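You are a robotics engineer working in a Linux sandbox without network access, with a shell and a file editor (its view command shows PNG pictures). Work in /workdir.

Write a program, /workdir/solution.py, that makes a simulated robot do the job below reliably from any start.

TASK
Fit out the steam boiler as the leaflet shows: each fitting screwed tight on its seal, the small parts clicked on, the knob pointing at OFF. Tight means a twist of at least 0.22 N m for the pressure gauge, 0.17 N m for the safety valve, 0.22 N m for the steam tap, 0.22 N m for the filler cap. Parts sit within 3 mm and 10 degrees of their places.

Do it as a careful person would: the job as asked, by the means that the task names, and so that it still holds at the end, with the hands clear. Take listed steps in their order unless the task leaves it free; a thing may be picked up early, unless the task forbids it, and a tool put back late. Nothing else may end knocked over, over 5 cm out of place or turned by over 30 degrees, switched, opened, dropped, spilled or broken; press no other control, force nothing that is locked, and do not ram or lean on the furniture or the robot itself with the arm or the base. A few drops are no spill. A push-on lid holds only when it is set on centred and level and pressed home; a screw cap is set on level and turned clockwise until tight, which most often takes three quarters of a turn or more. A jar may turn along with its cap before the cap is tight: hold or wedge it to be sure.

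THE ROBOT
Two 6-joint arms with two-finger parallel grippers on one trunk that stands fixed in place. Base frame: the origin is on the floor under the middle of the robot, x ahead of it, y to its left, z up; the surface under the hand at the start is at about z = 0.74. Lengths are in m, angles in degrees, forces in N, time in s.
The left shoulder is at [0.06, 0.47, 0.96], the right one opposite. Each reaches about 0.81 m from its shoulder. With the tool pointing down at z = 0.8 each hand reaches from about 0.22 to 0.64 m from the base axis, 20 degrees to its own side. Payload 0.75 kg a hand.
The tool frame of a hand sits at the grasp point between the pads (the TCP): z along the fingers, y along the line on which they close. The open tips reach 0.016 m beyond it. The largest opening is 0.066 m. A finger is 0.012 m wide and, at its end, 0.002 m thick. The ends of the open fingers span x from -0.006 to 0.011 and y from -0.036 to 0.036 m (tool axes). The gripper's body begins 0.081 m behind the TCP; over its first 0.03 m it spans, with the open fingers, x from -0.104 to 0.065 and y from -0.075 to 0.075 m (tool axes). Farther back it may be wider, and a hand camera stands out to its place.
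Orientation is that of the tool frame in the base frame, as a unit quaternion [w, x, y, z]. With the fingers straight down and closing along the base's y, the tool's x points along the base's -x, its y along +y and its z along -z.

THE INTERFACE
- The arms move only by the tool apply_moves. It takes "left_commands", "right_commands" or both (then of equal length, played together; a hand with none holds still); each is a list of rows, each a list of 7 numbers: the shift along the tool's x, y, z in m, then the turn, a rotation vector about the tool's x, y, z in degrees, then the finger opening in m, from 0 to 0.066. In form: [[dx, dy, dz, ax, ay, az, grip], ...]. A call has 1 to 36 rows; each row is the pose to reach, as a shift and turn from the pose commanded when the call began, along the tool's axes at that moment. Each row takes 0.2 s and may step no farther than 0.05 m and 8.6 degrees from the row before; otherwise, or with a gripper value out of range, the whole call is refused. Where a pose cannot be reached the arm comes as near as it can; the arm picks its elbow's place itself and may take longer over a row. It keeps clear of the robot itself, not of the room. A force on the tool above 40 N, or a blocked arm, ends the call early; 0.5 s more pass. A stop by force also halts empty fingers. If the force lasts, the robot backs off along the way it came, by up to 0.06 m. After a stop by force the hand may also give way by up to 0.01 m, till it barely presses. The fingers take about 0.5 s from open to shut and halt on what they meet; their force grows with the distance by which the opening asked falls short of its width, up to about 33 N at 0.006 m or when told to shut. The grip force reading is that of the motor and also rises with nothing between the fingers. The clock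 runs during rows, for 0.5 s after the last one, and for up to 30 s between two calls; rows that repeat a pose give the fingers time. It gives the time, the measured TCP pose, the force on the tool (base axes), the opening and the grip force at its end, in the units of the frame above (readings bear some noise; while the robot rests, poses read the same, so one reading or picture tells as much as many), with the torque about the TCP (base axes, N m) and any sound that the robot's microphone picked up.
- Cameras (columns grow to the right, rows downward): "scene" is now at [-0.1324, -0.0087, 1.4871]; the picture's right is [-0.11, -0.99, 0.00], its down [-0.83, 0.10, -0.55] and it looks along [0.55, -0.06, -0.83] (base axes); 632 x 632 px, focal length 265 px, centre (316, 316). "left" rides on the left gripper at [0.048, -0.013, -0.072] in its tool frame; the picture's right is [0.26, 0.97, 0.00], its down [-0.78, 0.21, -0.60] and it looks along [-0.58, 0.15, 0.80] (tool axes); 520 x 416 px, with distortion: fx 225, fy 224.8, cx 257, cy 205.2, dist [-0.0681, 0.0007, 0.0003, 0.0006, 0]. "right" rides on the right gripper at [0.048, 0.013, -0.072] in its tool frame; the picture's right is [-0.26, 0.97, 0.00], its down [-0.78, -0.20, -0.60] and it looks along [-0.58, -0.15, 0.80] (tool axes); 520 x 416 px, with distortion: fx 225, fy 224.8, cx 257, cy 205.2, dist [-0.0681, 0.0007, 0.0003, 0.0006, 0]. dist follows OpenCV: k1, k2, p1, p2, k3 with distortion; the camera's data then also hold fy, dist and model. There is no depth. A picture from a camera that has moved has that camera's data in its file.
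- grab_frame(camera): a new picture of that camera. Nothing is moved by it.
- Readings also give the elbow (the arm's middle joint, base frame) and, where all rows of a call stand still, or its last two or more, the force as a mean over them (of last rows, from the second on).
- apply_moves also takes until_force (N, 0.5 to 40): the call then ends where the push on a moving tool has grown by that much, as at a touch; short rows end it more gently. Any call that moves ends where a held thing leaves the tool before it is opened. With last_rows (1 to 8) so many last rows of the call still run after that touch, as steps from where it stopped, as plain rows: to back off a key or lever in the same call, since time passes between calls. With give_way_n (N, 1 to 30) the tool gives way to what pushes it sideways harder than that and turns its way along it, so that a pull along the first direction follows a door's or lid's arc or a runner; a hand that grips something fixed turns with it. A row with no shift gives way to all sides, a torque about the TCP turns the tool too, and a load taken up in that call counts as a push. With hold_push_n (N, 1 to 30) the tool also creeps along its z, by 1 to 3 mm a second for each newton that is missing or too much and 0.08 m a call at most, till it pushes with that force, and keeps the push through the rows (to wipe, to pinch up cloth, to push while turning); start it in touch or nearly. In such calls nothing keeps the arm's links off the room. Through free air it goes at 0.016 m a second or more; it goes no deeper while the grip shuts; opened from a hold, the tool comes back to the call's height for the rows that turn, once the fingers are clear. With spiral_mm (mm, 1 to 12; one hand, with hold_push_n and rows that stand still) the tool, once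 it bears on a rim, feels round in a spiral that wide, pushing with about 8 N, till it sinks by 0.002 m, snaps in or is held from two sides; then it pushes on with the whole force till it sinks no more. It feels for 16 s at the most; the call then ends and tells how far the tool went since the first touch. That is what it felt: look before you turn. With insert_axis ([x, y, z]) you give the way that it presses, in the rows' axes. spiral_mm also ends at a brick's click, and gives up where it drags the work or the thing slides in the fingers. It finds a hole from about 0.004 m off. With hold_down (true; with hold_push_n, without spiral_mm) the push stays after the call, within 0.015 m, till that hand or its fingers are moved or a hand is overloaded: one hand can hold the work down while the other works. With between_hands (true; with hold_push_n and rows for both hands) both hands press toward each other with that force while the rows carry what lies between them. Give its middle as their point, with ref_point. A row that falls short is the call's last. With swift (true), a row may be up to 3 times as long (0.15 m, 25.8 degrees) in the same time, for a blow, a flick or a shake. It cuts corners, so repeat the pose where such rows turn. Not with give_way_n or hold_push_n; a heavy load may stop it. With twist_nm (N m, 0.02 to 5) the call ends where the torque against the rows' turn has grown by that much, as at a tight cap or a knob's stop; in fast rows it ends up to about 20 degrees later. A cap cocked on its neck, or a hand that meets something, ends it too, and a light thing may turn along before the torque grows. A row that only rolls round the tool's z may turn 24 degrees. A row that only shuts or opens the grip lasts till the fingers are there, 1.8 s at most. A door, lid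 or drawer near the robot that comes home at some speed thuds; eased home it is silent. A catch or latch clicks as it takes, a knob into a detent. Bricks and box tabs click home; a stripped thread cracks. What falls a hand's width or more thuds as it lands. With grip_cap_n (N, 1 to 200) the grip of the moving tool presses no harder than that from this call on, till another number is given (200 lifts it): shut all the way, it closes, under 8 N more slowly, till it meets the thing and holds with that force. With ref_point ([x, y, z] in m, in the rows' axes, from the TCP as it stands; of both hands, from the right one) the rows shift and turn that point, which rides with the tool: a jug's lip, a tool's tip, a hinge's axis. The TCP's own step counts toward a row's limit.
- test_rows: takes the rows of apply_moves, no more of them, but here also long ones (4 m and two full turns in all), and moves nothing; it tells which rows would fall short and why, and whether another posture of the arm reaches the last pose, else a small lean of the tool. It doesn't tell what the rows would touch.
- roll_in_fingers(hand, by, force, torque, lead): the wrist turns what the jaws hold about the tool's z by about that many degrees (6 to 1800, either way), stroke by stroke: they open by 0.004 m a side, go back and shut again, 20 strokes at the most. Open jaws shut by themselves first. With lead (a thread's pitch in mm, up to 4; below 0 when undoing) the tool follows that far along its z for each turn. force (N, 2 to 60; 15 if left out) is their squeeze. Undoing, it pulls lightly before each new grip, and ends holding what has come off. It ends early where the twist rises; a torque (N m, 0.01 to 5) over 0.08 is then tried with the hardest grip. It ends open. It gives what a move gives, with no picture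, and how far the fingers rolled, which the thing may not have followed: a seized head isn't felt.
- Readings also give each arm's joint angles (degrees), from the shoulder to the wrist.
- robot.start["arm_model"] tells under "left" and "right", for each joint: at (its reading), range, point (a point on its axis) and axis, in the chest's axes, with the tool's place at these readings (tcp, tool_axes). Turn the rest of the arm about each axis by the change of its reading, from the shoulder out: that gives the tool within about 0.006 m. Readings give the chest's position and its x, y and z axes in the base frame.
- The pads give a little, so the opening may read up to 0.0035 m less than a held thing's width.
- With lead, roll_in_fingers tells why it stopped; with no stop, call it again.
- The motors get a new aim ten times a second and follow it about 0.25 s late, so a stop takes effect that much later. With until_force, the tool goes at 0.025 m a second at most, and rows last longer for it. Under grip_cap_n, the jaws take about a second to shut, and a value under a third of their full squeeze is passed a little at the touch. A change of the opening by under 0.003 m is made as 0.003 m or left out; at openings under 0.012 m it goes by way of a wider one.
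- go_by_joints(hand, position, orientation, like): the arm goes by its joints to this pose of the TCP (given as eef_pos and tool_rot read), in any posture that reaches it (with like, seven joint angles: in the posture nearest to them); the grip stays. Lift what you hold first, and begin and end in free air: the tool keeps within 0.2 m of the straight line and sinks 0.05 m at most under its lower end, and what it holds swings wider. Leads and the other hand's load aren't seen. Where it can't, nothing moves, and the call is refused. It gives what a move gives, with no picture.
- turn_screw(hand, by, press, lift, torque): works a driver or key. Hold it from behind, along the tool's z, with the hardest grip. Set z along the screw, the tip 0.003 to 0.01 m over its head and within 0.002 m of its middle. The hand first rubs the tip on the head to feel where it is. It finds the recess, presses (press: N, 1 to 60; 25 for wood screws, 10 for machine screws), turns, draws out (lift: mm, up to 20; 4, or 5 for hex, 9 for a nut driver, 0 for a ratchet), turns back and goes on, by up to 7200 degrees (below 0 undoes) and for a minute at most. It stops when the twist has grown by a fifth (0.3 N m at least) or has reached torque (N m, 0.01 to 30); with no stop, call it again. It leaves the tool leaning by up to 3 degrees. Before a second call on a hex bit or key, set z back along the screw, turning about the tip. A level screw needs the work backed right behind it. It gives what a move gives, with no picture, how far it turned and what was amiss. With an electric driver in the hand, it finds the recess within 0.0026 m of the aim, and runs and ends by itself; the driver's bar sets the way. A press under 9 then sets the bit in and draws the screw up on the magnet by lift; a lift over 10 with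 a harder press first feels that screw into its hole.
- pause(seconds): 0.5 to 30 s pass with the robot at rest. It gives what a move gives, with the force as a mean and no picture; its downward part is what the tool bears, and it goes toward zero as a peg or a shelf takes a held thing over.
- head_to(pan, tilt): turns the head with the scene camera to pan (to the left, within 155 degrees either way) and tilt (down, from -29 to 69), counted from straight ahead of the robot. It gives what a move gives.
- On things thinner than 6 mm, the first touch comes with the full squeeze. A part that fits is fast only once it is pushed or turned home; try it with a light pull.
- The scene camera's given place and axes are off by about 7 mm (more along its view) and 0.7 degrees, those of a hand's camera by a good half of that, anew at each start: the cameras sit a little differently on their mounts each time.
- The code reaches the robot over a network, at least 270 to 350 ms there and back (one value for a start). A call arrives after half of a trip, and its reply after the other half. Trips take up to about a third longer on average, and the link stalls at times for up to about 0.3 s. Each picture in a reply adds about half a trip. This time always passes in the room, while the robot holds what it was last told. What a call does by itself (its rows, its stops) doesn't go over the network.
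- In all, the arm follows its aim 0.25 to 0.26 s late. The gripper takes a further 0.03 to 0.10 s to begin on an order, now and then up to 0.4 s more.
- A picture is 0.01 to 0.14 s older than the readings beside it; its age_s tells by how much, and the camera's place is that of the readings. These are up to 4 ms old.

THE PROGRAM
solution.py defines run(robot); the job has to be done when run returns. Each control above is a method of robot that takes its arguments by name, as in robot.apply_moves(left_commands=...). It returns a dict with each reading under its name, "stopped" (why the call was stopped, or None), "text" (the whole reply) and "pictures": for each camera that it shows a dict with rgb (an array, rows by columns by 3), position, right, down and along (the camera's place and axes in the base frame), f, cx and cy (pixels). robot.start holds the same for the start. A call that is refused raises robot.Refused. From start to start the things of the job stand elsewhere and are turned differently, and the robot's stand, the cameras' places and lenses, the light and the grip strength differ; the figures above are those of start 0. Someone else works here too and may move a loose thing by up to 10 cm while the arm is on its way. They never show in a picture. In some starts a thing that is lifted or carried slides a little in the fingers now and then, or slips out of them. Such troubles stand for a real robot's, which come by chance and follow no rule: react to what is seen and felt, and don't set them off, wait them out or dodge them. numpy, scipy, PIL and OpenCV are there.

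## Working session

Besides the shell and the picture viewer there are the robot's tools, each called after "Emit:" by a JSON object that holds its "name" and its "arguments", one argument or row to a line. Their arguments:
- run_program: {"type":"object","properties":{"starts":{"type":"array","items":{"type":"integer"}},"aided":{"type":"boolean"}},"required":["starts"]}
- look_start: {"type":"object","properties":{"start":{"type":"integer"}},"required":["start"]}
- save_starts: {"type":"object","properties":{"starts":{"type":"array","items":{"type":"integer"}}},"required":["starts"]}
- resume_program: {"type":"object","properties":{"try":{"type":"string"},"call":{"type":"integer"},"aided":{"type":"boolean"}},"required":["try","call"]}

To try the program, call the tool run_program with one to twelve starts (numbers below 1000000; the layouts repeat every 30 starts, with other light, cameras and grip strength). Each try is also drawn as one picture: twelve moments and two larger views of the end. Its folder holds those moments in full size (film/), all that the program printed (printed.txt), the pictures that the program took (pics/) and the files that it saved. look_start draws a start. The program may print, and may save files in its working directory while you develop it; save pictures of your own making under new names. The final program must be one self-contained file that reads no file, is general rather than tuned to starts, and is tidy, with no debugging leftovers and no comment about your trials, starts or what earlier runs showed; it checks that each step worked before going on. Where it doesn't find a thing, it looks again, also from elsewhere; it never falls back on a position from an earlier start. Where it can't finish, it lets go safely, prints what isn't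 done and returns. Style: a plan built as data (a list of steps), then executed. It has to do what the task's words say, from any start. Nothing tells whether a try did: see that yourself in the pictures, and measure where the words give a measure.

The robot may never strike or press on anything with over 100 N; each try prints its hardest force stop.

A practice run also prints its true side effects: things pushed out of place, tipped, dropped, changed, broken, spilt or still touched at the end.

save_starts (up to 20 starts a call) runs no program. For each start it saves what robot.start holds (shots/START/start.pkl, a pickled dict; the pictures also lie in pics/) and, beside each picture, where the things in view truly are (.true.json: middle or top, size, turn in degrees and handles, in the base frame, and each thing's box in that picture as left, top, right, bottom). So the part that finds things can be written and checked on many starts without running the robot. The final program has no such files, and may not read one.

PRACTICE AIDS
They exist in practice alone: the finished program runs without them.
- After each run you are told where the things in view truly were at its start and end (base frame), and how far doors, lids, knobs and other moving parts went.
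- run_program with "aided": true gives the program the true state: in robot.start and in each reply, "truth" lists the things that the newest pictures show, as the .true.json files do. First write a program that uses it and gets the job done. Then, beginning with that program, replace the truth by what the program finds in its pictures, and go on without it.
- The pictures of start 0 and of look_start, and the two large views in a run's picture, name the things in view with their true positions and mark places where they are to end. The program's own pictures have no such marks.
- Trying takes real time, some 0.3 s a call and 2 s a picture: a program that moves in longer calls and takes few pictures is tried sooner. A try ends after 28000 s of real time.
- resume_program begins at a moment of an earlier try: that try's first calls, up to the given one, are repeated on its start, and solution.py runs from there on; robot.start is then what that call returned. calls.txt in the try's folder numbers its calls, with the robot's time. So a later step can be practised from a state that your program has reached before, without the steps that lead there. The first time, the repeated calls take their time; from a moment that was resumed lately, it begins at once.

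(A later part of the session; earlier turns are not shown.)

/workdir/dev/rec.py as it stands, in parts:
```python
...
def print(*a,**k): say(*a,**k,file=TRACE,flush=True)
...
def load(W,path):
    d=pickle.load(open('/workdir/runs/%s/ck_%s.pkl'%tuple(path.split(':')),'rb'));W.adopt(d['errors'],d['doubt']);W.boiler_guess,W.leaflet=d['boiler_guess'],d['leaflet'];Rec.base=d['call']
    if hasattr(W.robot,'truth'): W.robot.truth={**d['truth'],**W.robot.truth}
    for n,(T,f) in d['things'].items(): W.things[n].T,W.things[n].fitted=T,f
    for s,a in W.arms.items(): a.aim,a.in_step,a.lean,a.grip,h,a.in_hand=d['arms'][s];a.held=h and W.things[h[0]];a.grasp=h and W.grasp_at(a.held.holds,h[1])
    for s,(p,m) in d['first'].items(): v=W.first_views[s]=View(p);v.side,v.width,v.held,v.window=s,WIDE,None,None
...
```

```bash
cd /workdir; cat src/k_mates.py src/l_plan.py dev/rec.py dev/hlp.py; cat mk.sh dev/sub.py dev/e27.py dev/e29.py
```

```text
# ---------------------------------------------------------------------------- fitting things on the boiler

THREAD_TURN = 1080
MOST_TWIST = 0.3
TRIES = 7


class Fitter(Handler):
    """The ways in which a part goes on: each takes up the work wherever it stands."""

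    def is_on(self, thing, step):
        T = inverse(self.boiler @ on_boiler(step.site, 0)) @ thing.T
        highest = max((step.entry + step.rest) / 2, step.rest + 4) * MM
        return not thing.jammed and norm(T[:2, 3]) < 4 * MM and T[2, 3] < highest \
            and angle_between(T[:3, 2], UP) < (50 if thing.name in PEG_SEATS else 22)

    def check_seated(self, thing, step, T, within):
        if abs(T[2, 3] - step.seat * MM) > within or not self.is_on(thing, step):
            raise Trouble(f'the {thing.name} is not down on its seat')

    def fetch(self, thing, step):
        """Gets a part into a hand; returns that arm and the pose, in the boiler's frame, that it is to rest in."""
        thing.jammed, thing.turned = False, 0
        goal = self.boiler @ on_boiler(step.site, step.rest)
        arm, rest = self.bring(thing, self.by_spin(thing, goal, step.spins, self.bulks([thing])))
        thing.tried.append(arm.grasp.index)
        return arm, inverse(self.boiler) @ rest

    def lay_ready(self, thing, step):
        """Moves a part into the open if no hand could take it once the parts before it are on the boiler."""
        before = {self.things[other.part]: self.boiler @ on_boiler(other.site, other.seat)
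                  for other in FITTING[:[other.part for other in FITTING].index(step.part)]}
        bulks = self.bulks([thing, *before]) + [bulk.moved(T) for other, T in before.items() for bulk in other.bulks]
        if self.taking_costs(thing, thing.T, bulks).min() > TAKEABLE - 0.4:
            self.move_aside(thing)

    def insert(self, thing, step):
        """Brings a part and slides it on till it rests, feeling round where it does not go on at once; returns
        the arm and the tool pose at which the part would be home."""
        arm, rest = self.fetch(thing, step)
        for _ in range(3):
            target, end = self.line_up(arm, step.site, rest, step.entry * MM, MM), arm.in_hand[:3, 3]
            if arm.sink(above(target, (step.entry - step.rest - 3) * MM), end, patience=2) > MM:
                self.report_peck(arm, step, (0, 0), target)
                target = arm.rub(target, end)
            if -arm.error(target, end)[2] < (step.entry - step.rest - 1) * MM and arm.sink(target, end) < 3.5 * MM:
                self.report_peck(arm, step, (1, 1), target)
                return arm, pose(UP * (step.seat - step.rest) * MM - arm.error(target, end)[:3] * [1, 1, 0]) @ target
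            self.report_peck(arm, step, (9, 9), target)
            arm.relax()
            self.rise(arm, 0.025)
        raise Trouble(f'the {thing.name} does not go on')

    def press(self, thing, step, width, across=0 * UP, **forces):
        """Presses a part home with the fingertips that far apart (mm); returns the arm and the height left."""
        hold, seat = Hold(thing.height / MM, width, 0, leans=(0, 60)), self.boiler @ on_boiler(step.site, step.seat)
        bulks = [bulk for bulk in self.bulks([thing]) if norm(bulk.T[:2, 3] - seat[:2, 3]) > 0.002]
        grasp = self.best_grasp(hold, seat, bulks, across)
        arm, clear = grasp.arm, (step.rest - step.seat + 4) * MM
        self.hover(arm, above(seat @ grasp.tool, clear - 0.015), hold.width)
        for height, within in ((0.01, 3 * MM), (0, 0.8 * MM)):
            target = self.boiler_seen(self.look(arm), step.site) @ inverse(self.boiler) @ seat @ grasp.tool
            arm.home_in(above(target, clear + height), grasp.point, within)
        left = arm.push(target, grasp.point, **forces)
        self.rise(arm)
        self.set_grip(arm, WIDE)
        thing.T = unspun(above(seat, max(left, 0)), thing.T)
        return arm, left

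    def hook_on(self, arm, step, rest):
        """Hooks the far side of a ring that is held by its wall over its stud, and draws it into line."""
        wall = apply(inverse(arm.in_hand), arm.grasp.point) * [1, 1, 0]
        along = rot('z', heading(wall))
        dip = rot('y', -np.degrees(4.2 * MM / (2 * norm(wall) - 2 * MM)))
        rest = rest @ along @ shift(norm(wall) - 1.5 * MM) @ dip @ shift(-norm(wall)) @ inverse(along)
        target = self.line_up(arm, step.site, rest, step.entry * MM)
        arm.sink(target, arm.in_hand[:3, 3], patience=2)
        pull = (self.boiler @ rest)[:3, :3] @ unit(wall) * [1, 1, 0] * 3.5 * MM
        arm.home_in(pose(pull + UP * (arm.tool - target)[2, 3]) @ target, arm.in_hand[:3, 3], MM)
        self.report_peck(arm, step, (0, 0), target)

    def lay_seal(self, thing, step):
        """Lays a seal over the tip of its stud and presses it down, crosswise each time that it tilts and sticks."""
        if not self.is_on(thing, step):
            arm, rest = self.fetch(thing, step)
            if arm.grasp.hold.aside:
                self.hook_on(arm, step, rest)
            else:
                target = self.line_up(arm, step.site, rest, step.entry * MM)
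                arm.sink(above(target, -0.004), arm.in_hand[:3, 3], patience=2)
                self.report_peck(arm, step, (0, 0), target)
            self.let_go(arm)
            self.report_seat(thing, step, self.inspect(arm, thing, step.site))
        across = 0 * UP
        for _ in range(5):
            if not self.is_on(thing, step):
                raise Trouble(f'the {thing.name} is not on its stud')
            arm, left = self.press(thing, step, 2 * thing.shape.corners[:, 0].max() / MM - 8.2, across, hardest=24, enough=18)
            T, across = self.inspect(arm, thing, step.site), arm.tool[:3, 1]
            self.report_seat(thing, step, T)
            if left < 2 * MM:
                return self.check_seated(thing, step, T, 3.5 * MM)
        thing.jammed = True
        raise Trouble(f'the {thing.name} does not go down')

    def drop_in(self, thing, step):
        arm, _ = self.insert(thing, step)
        self.let_go(arm)
        self.check_seated(thing, step, self.inspect(arm, thing, step.site), 3 * MM)

    def click_on(self, thing, step):
        """Pushes a part on while it is held, and if that brings no click, harder from above."""
        arm = self.arms['left']
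        clicks, seat = arm.clicks, self.boiler @ on_boiler(step.site, step.seat)
        try:
            if not thing.clicked and not self.is_on(thing, step):
                arm, target = self.insert(thing, step)
                if arm.clicks == clicks:
                    arm.push(target, arm.in_hand[:3, 3], hardest=18)
                self.let_go(arm)
            for _ in range(3):
                if thing.clicked or arm.clicks > clicks:
                    thing.T = unspun(seat, thing.T)
                    return
                arm, left = self.press(thing, step, 0, hardest=33)
                if left < -3 * MM:
                    raise Trouble(f'the {thing.name} is not on its site')
        finally:
            thing.clicked |= arm.clicks > clicks
        thing.jammed = not thing.clicked
        raise Trouble(f'the {thing.name} does not click')

    def best_stroke(self, thing):
        """The grasp from which the longest easy turn can be made, and that turn."""
        hold = thing.holds[0]
        costs = np.where(hold.fits, self.grasp_costs([hold], thing.T, self.bulks([thing])), np.inf)
        worst, options = costs, []
        for steps in range(1, 21):
            worst = np.maximum(worst, np.roll(costs, steps, -1))
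            options.append((worst.min() + 8 / steps, steps, worst.argmin()))
        cost, steps, index = min(options)
        if np.isinf(cost):
            raise Trouble(f'there is no room to turn the {thing.name}')
        return self.grasp_at([hold], np.unravel_index(index, costs.shape)), 15 * steps

    def surround(self, grasp, T, site):
        """Brings open fingers down round a part at pose T; returns how its arm's camera would correct T."""
        arm = grasp.arm
        self.hover(arm, T @ grasp.tool, grasp.hold.opening(0.005))
        for height, across in ((0.012, 3 * MM), (0, 1.2 * MM)):
            seen = self.boiler_seen(self.look(arm), site) @ inverse(self.boiler)
            arm.home_in(above(seen @ T @ grasp.tool, height), grasp.point, across)
        return seen

    def swing(self, grasp, T, start, end, lead=0.0, **options):
        """Turns the hand clockwise round the axis of pose T; returns the angle that it got to."""
        arm, angles = grasp.arm, np.linspace(start, end, int(abs(end - start) / 2) + 2)
        path = arm.joints_for(T @ shift(z=-lead * (angles - start) / 360) @ rot('z', -angles) @ grasp.tool)
        return end if arm.follow(path[1:], **options) else angles[np.abs(path - arm.q).sum(1).argmin()]

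    def tighten(self, thing, step):
        """Turns a part stroke by stroke, till two strokes end with the twist asked for, over what idle ones read.
        The grip is such that it slips before the thread can come to harm."""
        def place():
            height = step.seat + (step.rest - step.seat) * max(0, 1 - thing.turned / THREAD_TURN)
            return unspun(self.boiler @ on_boiler(step.site, height), start)

        start, hold, lead = thing.T, thing.holds[0], (step.rest - step.seat) * MM * 360 / THREAD_TURN
        thing.T = place()
        grasp, stroke = self.best_stroke(thing)
        arm, seen, firm = grasp.arm, self.surround(grasp, place(), step.site), 0
        self.report_stroke(grasp, stroke)
        angle = self.swing(grasp, seen @ place(), 0, stroke, pace=0.6) if thing.turned > THREAD_TURN / 2 else 0
        idle = [arm.twist(thing.T)] * (angle == stroke)
        for extra in range(-THREAD_TURN // stroke - 3, 8):
            begin = max(0, stroke - 60) if firm or extra > 0 else 0
            if arm.in_step and angle != begin:
                self.swing(grasp, seen @ place(), angle, begin, pace=0.9)
            T = place() @ rot('z', -begin)
            if not arm.in_step or norm(arm.error(seen @ T @ grasp.tool, grasp.point)[:3]) > 4 * MM:
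                self.rise(arm)
                seen = self.surround(grasp, T, step.site)
            self.shut(arm, thing, hold, (1 + 0.1 * max(extra, 0)) / hold.width)
            angle = self.swing(grasp, seen @ place(), begin, stroke, lead, pace=0.6, twist_nm=MOST_TWIST)
            thing.turned, thing.T = thing.turned + angle - begin, thing.T @ rot('z', begin - angle)
            if arm.in_step and thing.turned < 0.85 * THREAD_TURN:
                idle.append(arm.twist(thing.T))
            elif thing.turned > 0.9 * THREAD_TURN or extra > 0:
                firm += 'torque' in arm.stop or arm.in_step and arm.twist(thing.T) - np.median(idle or [0.3]) > step.twist
            self.report_turn(arm, thing, angle - begin, (idle, firm))
            if not arm.in_step:
                arm.relax()
            self.set_grip(arm, hold.opening(0.004))
            if firm == 2:
                thing.T = place()
                self.rise(arm)
                return self.set_grip(arm, WIDE)
        thing.turned, thing.jammed = 0, thing.misses > 1
        raise Trouble(f'the {thing.name} does not come tight')

    def screw_on(self, thing, step):
        if not self.is_on(thing, step):
            self.let_go(self.insert(thing, step)[0])
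        self.tighten(thing, step)

    def click_and_point(self, thing, step):
        """Clicks a knob on, and turns it till its mark points along the boiler's x."""
        self.click_on(thing, step)
        for _ in range(6):
            grasp, stroke = self.best_stroke(thing)
            arm, T = grasp.arm, thing.T @ rot('z', -stroke / 2)
            self.hover(arm, T @ grasp.tool, WIDE)
            off = heading(self.inspect(arm, thing, step.site)[:3, 0])
            self.report_seat(thing, step, inverse(self.boiler @ on_boiler(step.site, 0)) @ thing.T)
            if abs(off) < 4:
                return
            T = unspun(self.boiler @ on_boiler(step.site, step.seat), T)
            seen = self.surround(grasp, T, step.site)
            self.shut(arm, thing, grasp.hold, thing.squeeze)
            angle = self.swing(grasp, seen @ T, 0, np.clip(off, -stroke / 2, stroke / 2), pace=0.2, twist_nm=MOST_TWIST)
            thing.T = thing.T @ rot('z', -angle)
            arm.relax()
            self.set_grip(arm, grasp.hold.opening(0.004))
            self.rise(arm)
        raise Trouble(f'the {thing.name} does not point at OFF')

    def carry_out(self, step):
        """Does a step; after a trouble it clears the hands, finds the part again and goes on from there."""
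        thing = self.things[step.part]
        heights = np.linspace(step.seat, step.entry, int((step.entry - step.seat) / 5) + 2)
        thing.haunts = [self.boiler @ on_boiler(step.site, height) for height in heights]
        if thing.name in PEG_SEATS:
            thing.haunts += list(above(thing.haunts[-1], -5 * MM) @ rot('z', AZIMUTHS[::4]) @ rot('x', 30))
        for thing.misses in range(TRIES):
            try:
                if thing.misses or thing.T is None:
                    places = [self.boiler[:3, 3] if thing.T is None else thing.centre] + self.clear_hands()
                    if not thing.clicked and thing.turned < 180:
                        self.find(thing, places)
                step.action(self, thing, step)
                thing.fitted = step.action is not Fitter.lay_ready
                return True
            except Trouble as trouble:
                print(f'{step.part}, try {thing.misses + 1}: {trouble}')
                if isinstance(trouble, Hopeless):
                    break
        return False

    def withdraw(self):
        """Sets down what is held and takes both hands clear."""
        self.clear_hands()
        for side, arm in self.arms.items():
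            self.travel(arm, self.rest_posture(side), None)


# ---------------------------------------------------------------------------- the job

# Heights are in mm over the boiler's top, for a part's lower end: where it enters its site, where it comes to
# rest by its own weight, and where it sits when it is home. The twist, in N m, makes a fitting tight; the spins
# are the steps of AZIMUTHS by which a part may be turned on its site.
Step = namedtuple('Step', 'action part site entry rest seat twist spins', defaults=[0, range(len(AZIMUTHS))])
FITTING = [
    Step(Fitter.lay_seal, 'black seal', 'WATER', 30.8, 30.0, 4.6),
    Step(Fitter.lay_seal, 'green seal', 'STEAM', 22.8, 22.0, 4.6),
    Step(Fitter.lay_seal, 'red seal', 'SAFETY', 22.8, 21.5, 4.6),
    Step(Fitter.lay_seal, 'blue seal', 'GAUGE', 22.8, 21.5, 4.6),
    Step(Fitter.drop_in, 'strainer', 'WATER', 30.8, 8.8, 8.8),
    Step(Fitter.screw_on, 'filler cap', 'WATER', 30.8, 14.6, 8.6, twist=0.22),
    Step(Fitter.screw_on, 'safety valve', 'SAFETY', 22.8, 13.1, 8.6, twist=0.17),
    Step(Fitter.screw_on, 'steam tap', 'STEAM', 22.8, 13.1, 8.6, twist=0.22),
    Step(Fitter.screw_on, 'pressure gauge', 'GAUGE', 22.8, 13.1, 8.6, twist=0.22),
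    Step(Fitter.click_on, 'red handwheel', 'STEAM', 66.1, 56.5, 55.0),
    Step(Fitter.click_on, 'green lens', 'green post', 8.6, 2.5, 0.0),
    Step(Fitter.click_on, 'red lens', 'red post', 8.6, 2.5, 0.0),
    Step(Fitter.click_on, 'blue stopper', 'OUTLET', 20.0, 5.0, 2.9),
    Step(Fitter.click_and_point, 'heat knob', 'knob pin', 11.8, 2.5, 0.0, spins=[0]),
]
PLAN = [step._replace(action=Fitter.lay_ready) for step in FITTING[6:] + FITTING[4:6]] + FITTING


import pickle, time, traceback
np.set_printoptions(precision=2, suppress=True, linewidth=200)
LOG=[]
class Rec:
    def __init__(s,r): s._r=r;s.start=r.start;s.Refused=r.Refused;s.last=r.start;s.truth={};LOG.append(('start',{},s._strip(r.start)))
    def _strip(s,o):
        d={k:v for k,v in o.items() if k!='pictures'}
        t=o.get('truth') or []
        if isinstance(t,dict): t=t.get('things',[])
        for a in t: s.truth[a['name']]=a
        if 'time' in o: s.time=o['time']
        d['pictures']={c:{k:v for k,v in p.items() if k!='rgb'} for c,p in o.get('pictures',{}).items()};return d
    def __getattr__(s,n):
        def f(**k):
            o=getattr(s._r,n)(**k);LOG.append((n,k,s._strip(o)));s.last=o
            if o.get('stopped') and 'left the tool' not in o['stopped'] and 'torque grew' not in o['stopped'] or 'out of reach' in o['text']: print('!!',ncalls(),(o.get('stopped') or str(extra(o)))[:90])
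            return o
        return f
def extra(o): return [l for l in o['text'].split('\n') if not l.startswith(('left_','right_','chest','head pan','time','left joints allow','right joints allow'))]
def note(tag,**k): LOG.append(('note:'+tag,k,{}))
_command=Arm.command
def command(s,aims,*a,**k):
    b=(s.aim.copy(),s.read.copy());r=_command(s,aims,*a,**k);note('servo',h=s.side,aim0=b[0],read0=b[1],aims=np.array(aims),aim=s.aim.copy(),read=s.read.copy(),ok=r,held=s.held is not None,free=getattr(s,'free',True));return r
Arm.command=command
import builtins
say=builtins.print
TRACE=open('trace.txt','w')
def print(*a,**k): say(*a,**k,file=TRACE,flush=True)
def run(robot):
    try: main(Rec(robot))
    except Exception: say(traceback.format_exc()[-1000:]);print(traceback.format_exc())
    finally: pickle.dump(LOG,open('log.pkl','wb'))
TN=lambda n:n.replace('blue stopper','blue outlet stopper').replace(' lens',' lamp lens')
def ncalls(): return sum(1 for n,_,_ in LOG if not n.startswith('note') and n!='start')+Rec.base
Rec.base=0
def save(W,tag):
    d=dict(errors=W.errors,doubt=W.doubt,boiler_guess=W.boiler_guess,leaflet=W.leaflet,call=ncalls(),truth=W.robot.truth,
        things={n:(t.T,t.fitted) for n,t in W.things.items()},arms={s:(a.aim,a.in_step,a.lean,a.grip,a.held and (a.held.name,a.grasp.index),a.in_hand) for s,a in W.arms.items()},
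        first={s:(dict(rgb=v.rgb,f=v.focal[0],fy=v.focal[1],cx=v.middle[0],cy=v.middle[1],dist=v.distortion),None) for s,v in W.first_views.items()})
    pickle.dump(d,open('ck_%s.pkl'%tag,'wb'));print('ck',tag,d['call'])
def load(W,path):
    d=pickle.load(open('/workdir/runs/%s/ck_%s.pkl'%tuple(path.split(':')),'rb'));W.adopt(d['errors'],d['doubt']);W.boiler_guess,W.leaflet=d['boiler_guess'],d['leaflet'];Rec.base=d['call']
    if hasattr(W.robot,'truth'): W.robot.truth={**d['truth'],**W.robot.truth}
    for n,(T,f) in d['things'].items(): W.things[n].T,W.things[n].fitted=T,f
    for s,a in W.arms.items(): a.aim,a.in_step,a.lean,a.grip,h,a.in_hand=d['arms'][s];a.held=h and W.things[h[0]];a.grasp=h and W.grasp_at(a.held.holds,h[1])
    for s,(p,m) in d['first'].items(): v=W.first_views[s]=View(p);v.side,v.width,v.held,v.window=s,WIDE,None,None
NREP=[0]
def _report(W,kind,th,T,views,outs,merit=0):
    if outs is None or T is None: return
    v=views[-1];o=outs[-1];NREP[0]+=1
    note('fit',kind=kind,name=th and th.name,T=T,agree=agreement(outs),merit=merit,k=NREP[0],errors=W.errors,boiler=W.boiler,q=W.arms[v.side].q,side=v.side,in_hand=W.arms[v.side].in_hand)
    if th is None: s='%s'%(T[:6]*[1e3,1e3,1e3,1,1,1]).round(1)
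    else:
        old=th.T if kind!='hand' else W.arms[v.side].tool@W.arms[v.side].in_hand
        g=gap(T@pose(th.middle),old@pose(th.middle));t=W.robot.truth.get(TN(th.name),{})
        s='%s d=%s tilt %.1f (%s)'%(th.name,(g*[1e3,1e3,1e3,1,1,1]).round(1),angle_between(T[:3,2],UP),t.get('tilt'))
    if VERBOSE: print(' #%d %s %.2f/%.2f %s'%(NREP[0],kind,agreement(outs),merit,s))
    if th is not None and o.count and VERBOSE:
        uv=v.project(o.points);a,b=uv.min(0),uv.max(0);m=(a+b)/2;k=150/(max((b-a).max(),30)*.8)
        im=cv2.warpAffine(v.rgb[:,:,::-1].copy(),np.array([[k,0,150-k*m[0]],[0,k,150-k*m[1]]]),(300,300),flags=cv2.INTER_CUBIC)
        for p,g in zip(uv,o.weight*(np.abs(o.offset)<.8)): cv2.circle(im,tuple(((p-m)*k+150).round().astype(int)),1,(255,255,0) if g>.25 else (255,0,255),-1)
        im=np.ascontiguousarray(im[::-1,::-1]);cv2.putText(im,'%d %s %.2f'%(NREP[0],kind,agreement(outs)),(3,14),0,.5,(255,255,255),1);cv2.imwrite('fit%03d.jpg'%NREP[0],im)
VERBOSE=True
World.report=_report

def tr(W,n): t=W.robot.truth.get(TN(n),{});return '%s y%s t%s'%(t.get('centre'),t.get('yaw'),t.get('tilt'))
def sounds(arm): return [l[:50] for l in extra(arm.reply) if l.strip() and 'stops so far' not in l][:2] or ''
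def _plan(W,th,cost,g,place,final): print(' plan %s c%d cost %.1f %s hold %d final %s tilts %.0f %.0f'%(th.name,ncalls(),cost,g.arm.side,th.holds.index(g.hold),final,angle_between((th.T@g.tool)[:3,2],-UP),angle_between((place@g.tool)[:3,2],-UP)))
def _peck(W,arm,step,off,target): print('  %s c%d'%({0:'touch',1:'in',9:'MISS'}[off[0]],ncalls()),'err',(-arm.error(target,arm.in_hand[:3,3])*[1e3,1e3,1e3,1,1,1]).round(1),'w %.1f'%(arm.width*1e3),tr(W,step.part),sounds(arm))
CUR=['']
def _press(arm,f,target,p): PRESS.append(f);VERBOSE and print('   press',f,(-arm.error(target,p)[:3]*1e3).round(1),'%.0f'%norm(arm.force),arm.robot.truth.get(TN(CUR[0]),{}).get('centre',[0,0,''])[2],sounds(arm))
Arm.report_press=_press
def _stroke(W,g,stroke): print('  strokes c%d'%ncalls(),g.arm.side,stroke,'lean %.0f'%angle_between(g.tool[:3,2],-UP))
def _turn(W,arm,th,a,w): print("  turn %.0f"%a,"g%.0f M %.2f-%.2f f%d"%(arm.reply[arm.side+'_grasp_force'],arm.twist(th.T),np.median(w[0] or [9]),w[1]),tr(W,th.name)[15:],arm.stop[-28:] if "tool pass" not in arm.stop else "FORCE")
def _seat(W,th,step,T): print('  seat c%d'%ncalls(),(T[:3,3]*1e3).round(1),'tilt %.1f head %.0f'%(angle_between(T[:3,2],UP),heading(T[:3,0])),tr(W,th.name))
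World.report_plan,World.report_peck,World.report_stroke,World.report_turn,World.report_seat=_plan,_peck,_stroke,_turn,_seat
PRESS=[];RUB=[]
Arm.report_rub=lambda a,xy,z:RUB.append('%.1f,%.1f,%.1f'%(*(xy*1e3),z*1e3))
_rub=Arm.rub
def rub(s,*a):
    RUB.clear()
    try: return _rub(s,*a)
    finally: print('  rub n%d'%len(RUB),' '.join(RUB))
Arm.rub=rub
_push=Arm.push
def push(s,T,p,*a,**k):
    PRESS.clear();c=s.clicks;left=_push(s,T,p,*a,**k);print('  push c%d n%d f%d left %.1f click %d'%(ncalls(),len(PRESS),(PRESS or [0])[-1],left*1e3,s.clicks-c),s.side[0],'lean %.0f'%angle_between(s.tool[:3,2],-UP),(s.error(T,p)[:2]*1e3).round(1),s.robot.truth.get(TN(CUR[0]),{}).get('tilt'));return left
Arm.push=push
def _shove(W,th,sh,T,end): a=sh.pusher.arm;print('   shove c%d err'%ncalls(),(-a.error(T,end)*[1e3,1e3,1e3,1,1,1]).round(1),'q',a.q.round(0),'F',a.force.round(0),'w%.1f'%(a.width*1e3))
def _escape(W,th,esc,sh): print('  escape',th.name,'c%d t%.0f'%(ncalls(),W.robot.time),(apply(th.T,th.shape.centre)*1e3).round(),'tilt %.0f'%angle_between(th.T[:3,2],UP),tr(W,th.name),'n%d'%len(esc),sh.pusher and '%.1f %s %s way %.0f h%.0f'%(sh.cost,sh.pusher.arm.side,'rake' if sh.pusher.width else 'tips',heading(sh.way),(apply(sh.tool,sh.pusher.end)[2]-TABLE)*1e3))
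World.report_shove,World.report_escape=_shove,_escape
def fresh(robot,ck=None):
    W=Fitter(robot)
    if ck: load(W,ck)
    else: W.survey();save(W,'survey');print('missing',[n for n,t in W.things.items() if t.T is None])
    return W
def held(W): return W.arms['left' if W.arms['left'].held else 'right']
def simple(W,names=None,stop=False,limit=3800,plan=None):
    out=[];broken=set()
    for step in plan or PLAN:
        ready=step.action is Fitter.lay_ready;tag=('ready ' if ready else '')+step.part
        if (names is None or step.part in names) and not W.things[step.part].fitted and W.robot.time<limit and step.site not in broken:
            c=ncalls();print('==',tag,'t%.0f c%d'%(W.robot.time,c));CUR[0]=step.part
            try:
                ok=W.carry_out(step)
                if ok and ncalls()>c: save(W,tag.replace(' ','_'))
                if not ok: print('FAILED',tag);W.withdraw()
            except Exception: print(traceback.format_exc());ok=False;out.append('EXC')
            if not ok: broken.add(step.site)
            if not ok or W.things[step.part].misses or ready and ncalls()>c: out.append('%s %s'%(tag,'FAILED' if not ok else '+%d'%W.things[step.part].misses))
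            if stop and not ok: break
    W.withdraw();s='END t%.0f cpu %.0f c%d %s'%(W.robot.time,time.process_time(),ncalls(),'; '.join(out));say(s);print(s)
NAMES=[s.part for s in FITTING]
#!/bin/bash
# usage: mk.sh experiment.py  -> builds solution.py from src + recorder + experiment
cd /workdir && cat src/[a-y]_*.py dev/rec.py dev/hlp.py dev/$1 > solution.py && python3 -c "import ast;ast.parse(open('solution.py').read())"
def sub(f,a,b,n=1):
    f='/workdir/src/'+[x for x in __import__('os').listdir('/workdir/src') if x.startswith(f+'_')][0] if len(f)==1 else f
    s=open(f).read();assert a in s,(f,a);assert n==0 or s.count(a)==n,(f,a,s.count(a));open(f,'w').write(s.replace(a,b))
def main(robot):
    global VERBOSE,TRIES;VERBOSE=False;TRIES=4
    simple(fresh(robot))
def main(robot):
    global VERBOSE,TRIES;VERBOSE=False;TRIES=3
    simple(fresh(robot),limit=850)
```

```bash
cd /workdir; nproc; for d in runs/071_start*; do echo $d $(grep END $d/trace.txt | cut -c1-200) $(wc -l < $d/calls.txt) $(ls $d/pics | grep -c png); done; python3 - <<'E'
import pickle
L=pickle.load(open('runs/071_start60/log.pkl','rb'))
s=L[0][2]
print({k:v for k,v in s.items() if k in('left_eef_pos','left_tool_rot','left_joint angles','left_joint_angles')})
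print(s['pictures']['left'])
for n,k,o in L:
    if n=='grab_frame' and k['camera']=='left': print(o.keys(),o['pictures']['left']);break
E
```

```text
2
runs/071_start37 END t1105 cpu 154 c538 EXC; ready safety valve FAILED; ready red lens +1; green seal +2; blue seal FAILED 538 118
runs/071_start60 END t947 cpu 87 c614 ready red lens FAILED; black seal FAILED 614 96
runs/071_start61 END t1056 cpu 92 c602 EXC; ready steam tap FAILED 602 104
runs/071_start64 END t890 cpu 169 c395 ready pressure gauge FAILED; ready red lens FAILED; ready blue stopper +1; black seal +1 395 106
runs/071_start65 END t898 cpu 86 c512 ready green lens FAILED; red seal +1 512 92
runs/071_start69 END t1262 cpu 57 c711 EXC; filler cap FAILED; safety valve +1 711 107
runs/071_start70 END t1048 cpu 131 c570 ready steam tap +0; ready pressure gauge FAILED 570 99
runs/071_start71 END t855 cpu 95 c452 ready steam tap +0; black seal FAILED; green seal FAILED 452 87
runs/071_start74 END t1089 cpu 90 c572 EXC; ready green lens FAILED; ready blue stopper +0; EXC; ready filler cap FAILED; EXC; safety valve FAILED; steam tap +2 572 98
runs/071_start76 END t988 cpu 86 c597 ready steam tap FAILED; strainer +1 597 98
runs/071_start78 END t1158 cpu 244 c468 ready pressure gauge FAILED; black seal FAILED; green seal FAILED 468 127
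runs/071_start79 END t944 cpu 66 c511 green seal +1; EXC; strainer FAILED 511 87
{'left_eef_pos': [0.3779, 0.1789, 1.0097], 'left_tool_rot': [-0.005, 0.001, 1.0, 0.004], 'left_joint angles': [42.5, 15.0, 0.0, 79.8, 0.0, 86.1, 42.3]}
{'position': array([0.3309, 0.1651, 1.0817]), 'right': array([-0.2546,  0.967 ,  0.0111]), 'down': array([0.7827, 0.1993, 0.5895]), 'along': array([ 0.5679,  0.1588, -0.8077]), 'f': 225.0, 'cx': 257.0, 'cy': 205.2, 'fy': 224.8, 'dist': array([-0.0681,  0.0007,  0.0003,  0.0006,  0.    ]), 'model': 'radial', 'age_s': 0.038}
dict_keys(['stopped', 'text', 'taken', 'truth', 'pictures']) {'position': array([ 0.3621, -0.0722,  1.0337]), 'right': array([-0.0913, -0.8769, -0.4718]), 'down': array([-0.982 ,  0.1578, -0.1034]), 'along': array([ 0.1652,  0.4539, -0.8756]), 'f': 225.0, 'cx': 257.0, 'cy': 205.2, 'fy': 224.8, 'dist': array([-0.0681,  0.0007,  0.0003,  0.0006,  0.    ]), 'model': 'radial', 'age_s': 0.032}
```

```bash
cd /workdir; for s in 60 62 65; do echo "--- $s"; sed -n '/== black seal/,/== strainer/p' runs/071_start$s/trace.txt | cut -c1-190; done | head -150
```

```text
--- 60
== black seal t381 c176
 plan black seal c176 cost 0.6 left hold 0 final True tilts 0 0
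  touch c219 err [-0.5 -0.4 -5.5 -0.1 -0.1 -0. ] w 49.6 [0.402, 0.104, 0.872] y179.0 t0 
  seat c222 [-0.1 -0.1 23. ] tilt 18.6 head 2 [0.403, 0.105, 0.865] y180.0 t19
  push c256 n8 f24 left 11.3 click 0 l lean 1 [1.  1.8] 20
!! 257 stopped in row 5 (left hand): the force on the tool passed its limit at 49 N (the readings
black seal, try 1: the left arm was stopped: stopped in row 5 (left hand): the force on the tool passed its limit at 49 N (the readings are from after the stop); the commanded pose is now th
!! 259 stopped in row 10 (left hand): the force on the tool passed its limit at 43 N (the reading
!! 302 stopped in row 1 (left hand): the force on the tool passed its limit at 40 N (the readings
  push c303 n8 f24 left 5.6 click 0 l lean 1 [ 0.8 -1. ] 37
  seat c306 [-0.   2.6 24.7] tilt 37.2 head 179 [0.403, 0.109, 0.867] y177.0 t37
!! 332 stopped in row 1 (left hand): the force on the tool passed its limit at 40 N (the readings
  push c333 n8 f24 left 26.2 click 0 l lean 2 [-0.2  0.6] 37
black seal, try 2: the left arm was stopped: stopped in row 3 (left hand): the held thing left the tool; the commanded pose is now the measured one
  push c378 n8 f24 left 6.4 click 0 l lean 0 [ 0.8 -0.2] 36
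  seat c381 [ 0.4  2.3 23.5] tilt 35.6 head 171 [0.403, 0.109, 0.866] y177.0 t36
  push c404 n8 f24 left 25.8 click 0 l lean 1 [0.2 0.9] 31
  seat c407 [-0.1  1.3 25.1] tilt 31.8 head 172 [0.403, 0.108, 0.867] y177.0 t31
!! 439 stopped in row 1 (left hand): the force on the tool passed its limit at 40 N (the readings
  push c440 n8 f24 left 7.0 click 0 l lean 1 [-0.3  0.4] 36
  seat c443 [ 0.2  2.3 24. ] tilt 35.5 head 178 [0.403, 0.109, 0.866] y177.0 t36
  push c469 n8 f24 left 24.7 click 0 l lean 1 [0.8 0.3] 33
  seat c472 [ 0.2  1.7 25.3] tilt 36.9 head -180 [0.403, 0.109, 0.866] y180.0 t36
  push c506 n8 f24 left 6.3 click 0 l lean 0 [ 0.6 -0.1] 36
  seat c509 [-0.1  2.1 24. ] tilt 35.3 head -178 [0.403, 0.109, 0.866] y180.0 t36
black seal, try 3: the black seal does not go down
FAILED black seal
== green seal t801 c515
 plan green seal c515 cost 7.9 left hold 0 final False tilts 0 0
 plan green seal c539 cost 4.8 right hold 1 final True tilts 7 8
  touch c572 err [-2.2  1.  -0.2  0.  -0.  -0. ] w 6.7 [0.494, -0.095, 0.863] y-80.0 t10 
  seat c575 [-0.7 -0.8  7. ] tilt 3.0 head 88 [0.494, -0.095, 0.847] y-74.0 t0
  push c604 n6 f18 left 0.4 click 0 r lean 16 [-1.2 -0.4] 0
  seat c607 [-0.6 -0.4  4.8] tilt 1.9 head 88 [0.494, -0.095, 0.847] y-74.0 t0
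ck green_seal 607
END t947 cpu 87 c614 ready red lens FAILED; black seal FAILED
--- 62
--- 65
== black seal t422 c182
 plan black seal c182 cost 0.6 left hold 0 final True tilts 1 0
  touch c209 err [ 0.5  0.1 -4.  -0.1 -0.2 -0.1] w 49.6 [0.403, 0.155, 0.872] y179.0 t0 
  seat c212 [-0.1  0.3 29.2] tilt 0.8 head 0 [0.403, 0.155, 0.872] y179.0 t0
  push c244 n11 f21 left -0.1 click 0 l lean 0 [ 0.5 -0.5] 0
  seat c247 [-0.5  0.8  5. ] tilt 0.6 head 2 [0.402, 0.156, 0.847] y179.0 t0
ck black_seal 247
== green seal t511 c247
 plan green seal c247 cost 2.6 left hold 0 final True tilts 30 30
  touch c281 err [-0.3  0.6 -4.7  0.1  0.1 -0.1] w 27.5 [0.495, -0.044, 0.861] y-74.0 t5 
  seat c284 [-0.3  0.2 12.7] tilt 33.8 head 110 [0.495, -0.046, 0.847] y-76.0 t0
  push c320 n6 f18 left -1.4 click 0 r lean 23 [-0.3  0.5] 0
  seat c323 [-0.  -0.3  4. ] tilt 1.5 head 112 [0.495, -0.046, 0.847] y-77.0 t0
ck green_seal 323
== red seal t632 c323
 plan red seal c323 cost 0.4 left hold 0 final True tilts 22 23
red seal, try 1: the red seal is not seen in the hand
 plan red seal c354 cost 0.4 left hold 0 final True tilts 22 23
  touch c403 err [ 0.2  0.2 -1.4 -0.1  0.1  0.1] w 24.0 [0.495, 0.056, 0.863] y-74.0 t1 
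  seat c406 [ 0.   0.3 19.5] tilt 1.2 head 105 [0.495, 0.056, 0.863] y-74.0 t1
  push c436 n10 f24 left -0.6 click 0 l lean 23 [0.5 0.5] 0
  seat c439 [0.1 0.6 3.6] tilt 0.5 head 105 [0.495, 0.056, 0.847] y-74.0 t0
ck red_seal 439
== blue seal t796 c439
 plan blue seal c439 cost 0.0 left hold 0 final True tilts 7 8
  touch c471 err [ 0.4  0.4 -2.5 -0.3 -0.2  0. ] w 21.8 [0.495, 0.156, 0.863] y-140.0 t1 
  seat c474 [ 0.2  0.4 19. ] tilt 0.5 head 46 [0.495, 0.156, 0.863] y-140.0 t1
  push c503 n9 f18 left -0.5 click 0 l lean 7 [ 0.8 -0.5] 0
  seat c506 [-0.6  0.9  4.5] tilt 0.1 head 45 [0.494, 0.156, 0.847] y-140.0 t0
ck blue_seal 506
END t898 cpu 86 c512 ready green lens FAILED; red seal +1sed: can't read runs/071_start62/trace.txt: No such file or directory
```

```bash
cd /workdir; for s in 37 64 69 70 71 74 76 78 79; do echo "--- $s"; sed -n '/== black seal/,/== strainer/p' runs/071_start$s/trace.txt | grep -v "^ck\|^ plan\|^!!" | cut -c1-120; done | head -230
```

```text
--- 37
== black seal t492 c217
  touch c251 err [-0.2 -0.1 -5.2  0.1  0.1  0. ] w 49.6 [0.403, 0.204, 0.872] y178.0 t1 
  seat c254 [ 0.3 -0.4 29. ] tilt 0.9 head -1 [0.403, 0.204, 0.872] y178.0 t1
  push c293 n6 f18 left 0.5 click 0 l lean 0 [-0.5 -1. ] 0
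  seat c296 [0.8 0.1 4.3] tilt 2.9 head -1 [0.404, 0.205, 0.847] y178.0 t0
== green seal t599 c296
green seal, try 1: the green seal is not seen in the hand
green seal, try 2: the left arm was stopped: stopped in row 1 (left hand): the force on the tool passed its limit at 40 
  touch c368 err [-0.7  0.  -3.9 -0.2 -0.  -0.3] w 25.7 [0.495, 0.005, 0.863] y-151.0 t3 
  seat c371 [ 0.1  0.5 19.6] tilt 23.0 head 20 [0.495, 0.006, 0.861] y-150.0 t4
  push c399 n10 f24 left 0.7 click 0 l lean 30 [-0.5  0.6] 0
  seat c402 [ 0.6 -0.7  3.2] tilt 0.9 head 20 [0.496, 0.004, 0.847] y-150.0 t0
== blue seal t768 c402
  touch c428 err [ 2.3 -1.   2.1 -0.4 -0.3  0.2] w 22.9 [0.497, 0.204, 0.867] y-179.0 t4 
  seat c431 [ 2.4 -1.2 13.5] tilt 25.6 head 8 [0.497, 0.202, 0.86] y-165.0 t55
  push c454 n1 f3 left -2.8 click 0 l lean 0 [1.3 1.4] 90
blue seal, try 1: the blue seal is not seen on its site
blue seal, try 2: the blue seal is nowhere to be seen
FAILED blue seal
END t1105 cpu 154 c538 EXC; ready safety valve FAILED; ready red lens +1; green seal +2; blue seal FAILED
--- 64
== black seal t715 c295
black seal, try 1: the black seal is not seen in the hand
  touch c352 err [ 0.1  0.6 -3.6  0.1 -0.3  0.1] w 49.1 [0.453, 0.155, 0.872] y-178.0 t0 
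  seat c355 [ 0.2  0.4 29. ] tilt 1.4 head -1 [0.453, 0.155, 0.872] y-178.0 t1
  push c387 n6 f18 left -0.0 click 0 l lean 0 [-0.6  0.5] 0
  seat c390 [ 1.2 -0.4  4.4] tilt 2.3 head -1 [0.454, 0.155, 0.847] y-178.0 t0
END t890 cpu 169 c395 ready pressure gauge FAILED; ready red lens FAILED; ready blue stopper +1; black seal +1
--- 69
== black seal t128 c50
  touch c98 err [-0.1 -0.4 -4.2  0.1 -0.  -0.1] w 49.3 [0.453, 0.156, 0.872] y180.0 t1 
  seat c101 [-0.1 -0.4 23.4] tilt 19.2 head 5 [0.452, 0.155, 0.866] y-179.0 t19
  push c131 n7 f18 left 0.9 click 0 l lean 1 [ 2.  -2.2] 0
  seat c134 [-0.6  0.2  3.4] tilt 1.9 head 6 [0.452, 0.155, 0.847] y-179.0 t0
== green seal t264 c134
  touch c247 err [-1.1  1.1 -0.6 -0.2  0.  -0.3] w 3.7 [0.544, -0.046, 0.862] y-67.0 t10 
  seat c250 [-0.4  0.2 19. ] tilt 9.9 head 124 [0.544, -0.045, 0.862] y-55.0 t11
  push c287 n8 f24 left 0.8 click 0 r lean 31 [-0.3 -0.9] 0
  seat c290 [ 0.  -0.4  4.6] tilt 0.2 head 127 [0.545, -0.045, 0.847] y-57.0 t0
== red seal t495 c290
  touch c323 err [-0.1 -1.3 -1.1 -0.3 -0.3 -0.3] w 26.2 [0.545, 0.054, 0.863] y-51.0 t1 
  seat c326 [ 0.1 -1.  20.4] tilt 0.8 head 118 [0.545, 0.054, 0.863] y-51.0 t1
  push c351 n8 f18 left -0.5 click 0 l lean 30 [ 0.6 -0.9] 0
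  seat c354 [ 0.1 -0.   3.7] tilt 0.1 head 120 [0.545, 0.055, 0.847] y-48.0 t0
== blue seal t584 c354
  touch c386 err [ 0.8 -1.8 -4.2 -0.4 -0.3 -0.1] w 22.4 [0.545, 0.154, 0.861] y-76.0 t17 
  seat c389 [ 0.5 -0.2 19.5] tilt 26.9 head 127 [0.545, 0.154, 0.861] y-77.0 t17
  push c418 n8 f18 left 0.2 click 0 l lean 15 [ 0.8 -1.1] 0
  seat c421 [-0.5 -0.2  4.7] tilt 0.4 head 129 [0.544, 0.154, 0.847] y-76.0 t0
== strainer t670 c421
--- 70
== black seal t488 c201
  touch c247 err [ 1.1 -0.3 -4.3 -0.  -0.2  0. ] w 49.1 [0.404, 0.154, 0.872] y-179.0 t1 
  seat c250 [ 0.8 -0.6 29. ] tilt 0.9 head -1 [0.404, 0.154, 0.872] y-179.0 t1
  push c275 n9 f18 left 0.5 click 0 l lean 1 [-0.  -0.7] 0
  seat c278 [ 1.3 -0.5  4.2] tilt 0.9 head -1 [0.404, 0.154, 0.847] y-179.0 t0
== green seal t584 c278
  touch c314 err [ 1.2 -0.1 -4.2 -0.  -0.3  0.1] w 27.3 [0.495, -0.044, 0.861] y-142.0 t11 
  seat c317 [-0.1  0.8 10.1] tilt 32.5 head 30 [0.495, -0.044, 0.847] y-142.0 t0
  push c349 n6 f18 left -0.3 click 0 r lean 23 [-0.  -0.3] 0
  seat c352 [0.2 0.9 4.3] tilt 1.5 head 33 [0.495, -0.044, 0.847] y-142.0 t0
== red seal t686 c352
  touch c383 err [ 0.8 -0.2  2.5 -0.1 -0.3  0. ] w 23.9 [0.495, 0.055, 0.867] y-153.0 t1 
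  seat c386 [ 0.3  0.2 19.1] tilt 1.7 head 28 [0.495, 0.055, 0.862] y-153.0 t1
  push c413 n9 f18 left -0.5 click 0 l lean 23 [ 0.3 -0.4] 0
  seat c416 [0.2 0.1 3.9] tilt 1.1 head 28 [0.495, 0.055, 0.847] y-154.0 t0
== strainer t768 c416
--- 71
== black seal t334 c149
black seal, try 1: the black seal is not seen in the hand
black seal, try 2: the black seal is not seen in the hand
black seal, try 3: the black seal is not seen in the hand
FAILED black seal
== green seal t518 c248
green seal, try 1: the green seal is not seen in the hand
  touch c318 err [ 0.  -0.   0.7 -0.2 -0.7 -0.2] w 6.5 [0.496, -0.196, 0.864] y-141.0 t11 
  seat c321 [-1.8  0.1 13.8] tilt 1.4 head -0 [0.49, -0.195, 0.859] y-118.0 t58
  push c346 n8 f24 left 16.1 click 0 r lean 2 [-3.3 -0.3] 61
  seat c349 [-1.6 -1.1 15.7] tilt 30.0 head -1 [0.49, -0.197, 0.859] y-122.0 t61
  push c374 n2 f6 left -3.7 click 0 r lean 1 [ 2.2 -0.3] 90
green seal, try 2: the green seal is not seen on its site
  escape green seal c386 t726 [ 484. -205.  858.] tilt 59 [0.488, -0.196, 0.859] y-128.0 t70 n13 None
  escape green seal c414 t782 [ 484. -205.  858.] tilt 59 [0.488, -0.196, 0.859] y-128.0 t70 n13 None
green seal, try 3: the arm cannot reach that far
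FAILED green seal
END t855 cpu 95 c452 ready steam tap +0; black seal FAILED; green seal FAILED
--- 74
--- 76
== black seal t357 c168
  touch c197 err [-0.3 -0.8 -5.4 -0.2  0.1  0.1] w 49.0 [0.453, 0.154, 0.872] y180.0 t0 
  seat c200 [-0.2 -0.9 29.8] tilt 0.4 head -2 [0.453, 0.154, 0.872] y180.0 t0
  push c236 n6 f18 left -0.3 click 0 l lean 1 [0.  0.5] 0
  seat c239 [-0.3 -0.5  4.2] tilt 0.7 head -3 [0.453, 0.154, 0.847] y179.0 t0
== red seal t445 c239
  touch c269 err [ 0.8 -0.3 -1.4 -0.1 -0.3  0.1] w 24.3 [0.546, 0.055, 0.862] y-81.0 t1 
  seat c272 [ 0.8 -0.3 20.4] tilt 0.6 head 107 [0.546, 0.055, 0.862] y-81.0 t1
  push c300 n9 f18 left -1.0 click 0 l lean 30 [ 0.6 -0.2] 0
  seat c303 [0.2 0.5 4. ] tilt 0.3 head 107 [0.545, 0.056, 0.847] y-82.0 t0
== blue seal t526 c303
  touch c338 err [ 0.5 -0.4 -1.6 -0.1  0.1  0. ] w 21.7 [0.546, 0.155, 0.863] y144.0 t4 
  seat c341 [ 0.8 -0.4 19.9] tilt 1.4 head -31 [0.546, 0.155, 0.863] y144.0 t4
  push c368 n8 f18 left -0.9 click 0 l lean 14 [ 0.5 -0.5] 0
  seat c371 [ 0.1 -0.5  4.4] tilt 0.7 head -32 [0.545, 0.155, 0.847] y144.0 t0
== strainer t623 c371
--- 78
== black seal t516 c188
black seal, try 1: the black seal is not seen in the hand
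black seal, try 2: the black seal is not seen in the hand
black seal, try 3: the black seal is not seen in the hand
FAILED black seal
== green seal t743 c292
  touch c351 err [-0.4 -2.   0.4  0.5  0.   0.2] w 6.5 [0.544, -0.195, 0.863] y-174.0 t11 
  seat c354 [ 0.5  0.3 16.4] tilt 32.7 head 9 [0.541, -0.196, 0.859] y-174.0 t52
green seal, try 1: the right arm was stopped: stopped in row 1 (right hand): the force on the tool passed its limit at 4
  escape green seal c388 t882 [ 540. -187.  846.] tilt 8 [0.541, -0.206, 0.859] y-173.0 t90 n3 None
green seal, try 2: no hand can get at the green seal
green seal, try 3: the green seal is nowhere to be seen
FAILED green seal
END t1158 cpu 244 c468 ready pressure gauge FAILED; black seal FAILED; green seal FAILED
--- 79
== black seal t184 c66
  touch c97 err [ 0.8 -0.4 -3.9 -0.  -0.4  0. ] w 49.6 [0.403, 0.154, 0.871] y-176.0 t6 
  seat c100 [ 0.2 -0.3 27. ] tilt 4.8 head -1 [0.403, 0.154, 0.87] y-176.0 t6
  push c135 n6 f18 left 0.2 click 0 l lean 0 [-0.   0.1] 0
  seat c138 [0.5 0.1 3.9] tilt 3.5 head 2 [0.403, 0.155, 0.847] y-176.0 t0
== green seal t277 c138
green seal, try 1: the green seal is not seen in the hand
  touch c201 err [ 0.3 -0.7  0.5 -0.4 -0.1  0. ] w 25.8 [0.495, -0.046, 0.868] y-5.0 t2 
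  seat c204 [ 0.3 -0.3 18.2] tilt 2.6 head 166 [0.495, -0.045, 0.862] y-5.0 t10
  push c234 n9 f18 left -0.3 click 0 r lean 23 [-0.7 -1.3] 0
  seat c237 [ 0.  -0.3  3.9] tilt 0.8 head 165 [0.495, -0.046, 0.847] y-4.0 t0
== red seal t436 c237
  touch c264 err [ -0.5  -0.2 -10.6   0.2   0.2   0.2] w 23.8 [0.494, 0.056, 0.862] y-21.0 t12 
  seat c267 [ 0.1  0.3 17.7] tilt 5.4 head 168 [0.494, 0.056, 0.862] y-21.0 t12
  push c297 n7 f18 left 0.1 click 0 l lean 23 [ 0.6 -0.3] 0
  seat c300 [-0.2  0.4  3.1] tilt 0.8 head 167 [0.494, 0.056, 0.847] y-21.0 t0
== blue seal t523 c300
  touch c330 err [ 0.8 -0.9 -0.6 -0.1  0.  -0.1] w 22.1 [0.496, 0.154, 0.864] y28.0 t1 
  seat c333 [ 1.1 -0.7 20. ] tilt 1.1 head -152 [0.496, 0.154, 0.863] y28.0 t7
  push c363 n9 f18 left 0.5 click 0 l lean 7 [ 0.9 -0. ] 0
  seat c366 [-0.3  0.2  4.3] tilt 2.0 head -151 [0.494, 0.155, 0.847] y27.0 t0
== strainer t617 c366
```

```bash
cd /workdir; cat dev/cs.py dev/trk.py; python3 dev/trk.py 071_start71 "black seal" 149 182; python3 dev/trk.py 071_start71 "seal board" 149 248 | head -30; python3 dev/cs.py 071_start71 160-176
```

```text
from lib import *
run=sys.argv[1]
LOG=getlog(run);calls=[(n,k,o) for n,k,o in LOG if not n.startswith('note') and n!='start']
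for rng in sys.argv[2:]:
    a,b=map(int,(rng+'-'+rng).split('-')[:2])
    for i in range(a,b+1):
        n,k,o=calls[i-1]
        if n=='grab_frame': print(i,'pic',k['camera']);continue
        s='left' if 'left_commands' in k or k.get('hand')=='left' else 'right';rows=k.get(s+'_commands',[[0]*7])
        w,x,y,z=o[s+'_tool_rot'];T=pose(o[s+'_eef_pos'],Rotation.from_quat([x,y,z,w]).as_matrix())
        print(i,n[:2],s[0],len(rows),'p',(T[:3,3]*1e3).round(),'q',solve(s,T).round(),'F',np.round(o[s+'_contact_force']),'w%.1f/%.1f g%.0f'%(o[s+'_gripper_width']*1e3,rows[-1][6]*1e3,o[s+'_grasp_force']),(o['stopped'] or '')[8:70])
"""trk.py RUN NAME: true track of a thing by call"""
exec(open('/workdir/dev/lib.py').read())
L=getlog(sys.argv[1]);c=int(os.environ.get('BASE',0));last=None;lo,hi=(map(int,sys.argv[3:5]) if len(sys.argv)>3 else (0,9999))
for n,k,o in L:
    c+=not n.startswith('note') and n!='start'
    for nm,a in things_of(o.get('truth')).items():
        if sys.argv[2] in nm:
            s=(a['centre'],a['tilt'],a['yaw'])
            if s!=last and lo<=c<=hi: print(c,n,nm,s,'L',o.get('left_eef_pos'),'R',o.get('right_eef_pos'))
            last=s
161 apply_moves black seal ([0.427, 0.245, 0.77], 7, -70.0) L [0.4257, 0.2507, 0.7806] R [0.3036, -0.4051, 1.0628]
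162 go_by_joints black seal ([0.427, 0.245, 0.769], 7, -70.0) L [0.426, 0.2511, 0.7807] R [0.3036, -0.4051, 1.0628]
163 apply_moves black seal ([0.427, 0.244, 0.764], 0, -70.0) L [0.4259, 0.2498, 0.7908] R [0.3036, -0.4051, 1.0628]
161 apply_moves seal board ([0.382, 0.263, 0.754], 0, -68.0) L [0.4257, 0.2507, 0.7806] R [0.3036, -0.4051, 1.0628]
194 apply_moves seal board ([0.381, 0.263, 0.754], 0, -68.0) L [0.4239, 0.2501, 0.7798] R [0.3036, -0.405, 1.0628]
228 apply_moves seal board ([0.381, 0.262, 0.754], 0, -68.0) L [0.4235, 0.2492, 0.7692] R [0.3036, -0.4051, 1.0628]
229 apply_moves seal board ([0.382, 0.262, 0.754], 0, -68.0) L [0.4237, 0.2494, 0.7692] R [0.3036, -0.4051, 1.0628]
230 apply_moves seal board ([0.381, 0.262, 0.754], 0, -68.0) L [0.4215, 0.2505, 0.782] R [0.3036, -0.4051, 1.0628]
160 ap l 2 p [427. 250. 768.] q [-37.  31. 107.  21.  38. 105.] F [-4.  2.  3.] w51.0/49.3 g7 
161 ap l 17 p [426. 251. 781.] q [-37.  30. 107.  20.  41. 107.] F [ 1. -0.  1.] w50.2/49.3 g4 in row 9 (left hand): the held thing left the tool; the comman
162 go l 1 p [426. 251. 781.] q [-37.  30. 107.  20.  41. 107.] F [ 6. -4. -1.] w50.0/0.0 g4 
163 ap l 8 p [426. 250. 791.] q [-37.  28. 107.  19.  42. 108.] F [-0. -0. -0.] w48.9/49.3 g0 in row 4 (left hand): the held thing left the tool; the comman
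164 go l 1 p [426. 250. 791.] q [-37.  28. 107.  19.  42. 108.] F [ 4. -4. -1.] w48.9/0.0 g0 
165 ap l 4 p [427. 249. 807.] q [-37.  26. 106.  18.  44. 109.] F [ -1.   2. -10.] w48.9/49.3 g0 
166 pic left
167 ap l 1 p [428. 249. 808.] q [-37.  26. 106.  18.  44. 109.] F [ 5. -2. -2.] w48.9/49.3 g0 
168 ap l 10 p [425. 249. 846.] q [-37.  22. 104.  16.  50. 112.] F [-1.  1. -9.] w48.9/49.3 g0 
169 ap l 19 p [366. 426. 786.] q [-18.  19. 125.  21.  44.  56.] F [12. -5. -7.] w48.9/49.3 g0 
170 ap l 5 p [366. 428. 768.] q [-17.  22. 126.  22.  41.  54.] F [ 3. -2.  6.] w48.9/49.3 g0 
171 ap l 1 p [366. 428. 766.] q [-17.  23. 126.  23.  40.  54.] F [ 3. -2.  5.] w48.9/49.3 g0 
172 ap l 1 p [365. 428. 762.] q [-17.  23. 126.  23.  40.  53.] F [-3. -1.  6.] w48.9/49.3 g0 
173 ap l 1 p [364. 429. 760.] q [-17.  24. 126.  23.  40.  53.] F [-5.  1.  6.] w48.9/49.3 g0 
174 ap l 1 p [364. 429. 758.] q [-17.  24. 126.  23.  40.  53.] F [-11.   2.  11.] w48.5/49.3 g0 
175 ap l 2 p [363. 429. 758.] q [-17.  24. 126.  23.  40.  53.] F [-0. -1.  2.] w57.5/57.3 g0 
176 ap l 4 p [364. 428. 795.] q [-17.  18. 125.  20.  46.  57.] F [-2.  2. -9.] w57.5/57.3 g0 
```

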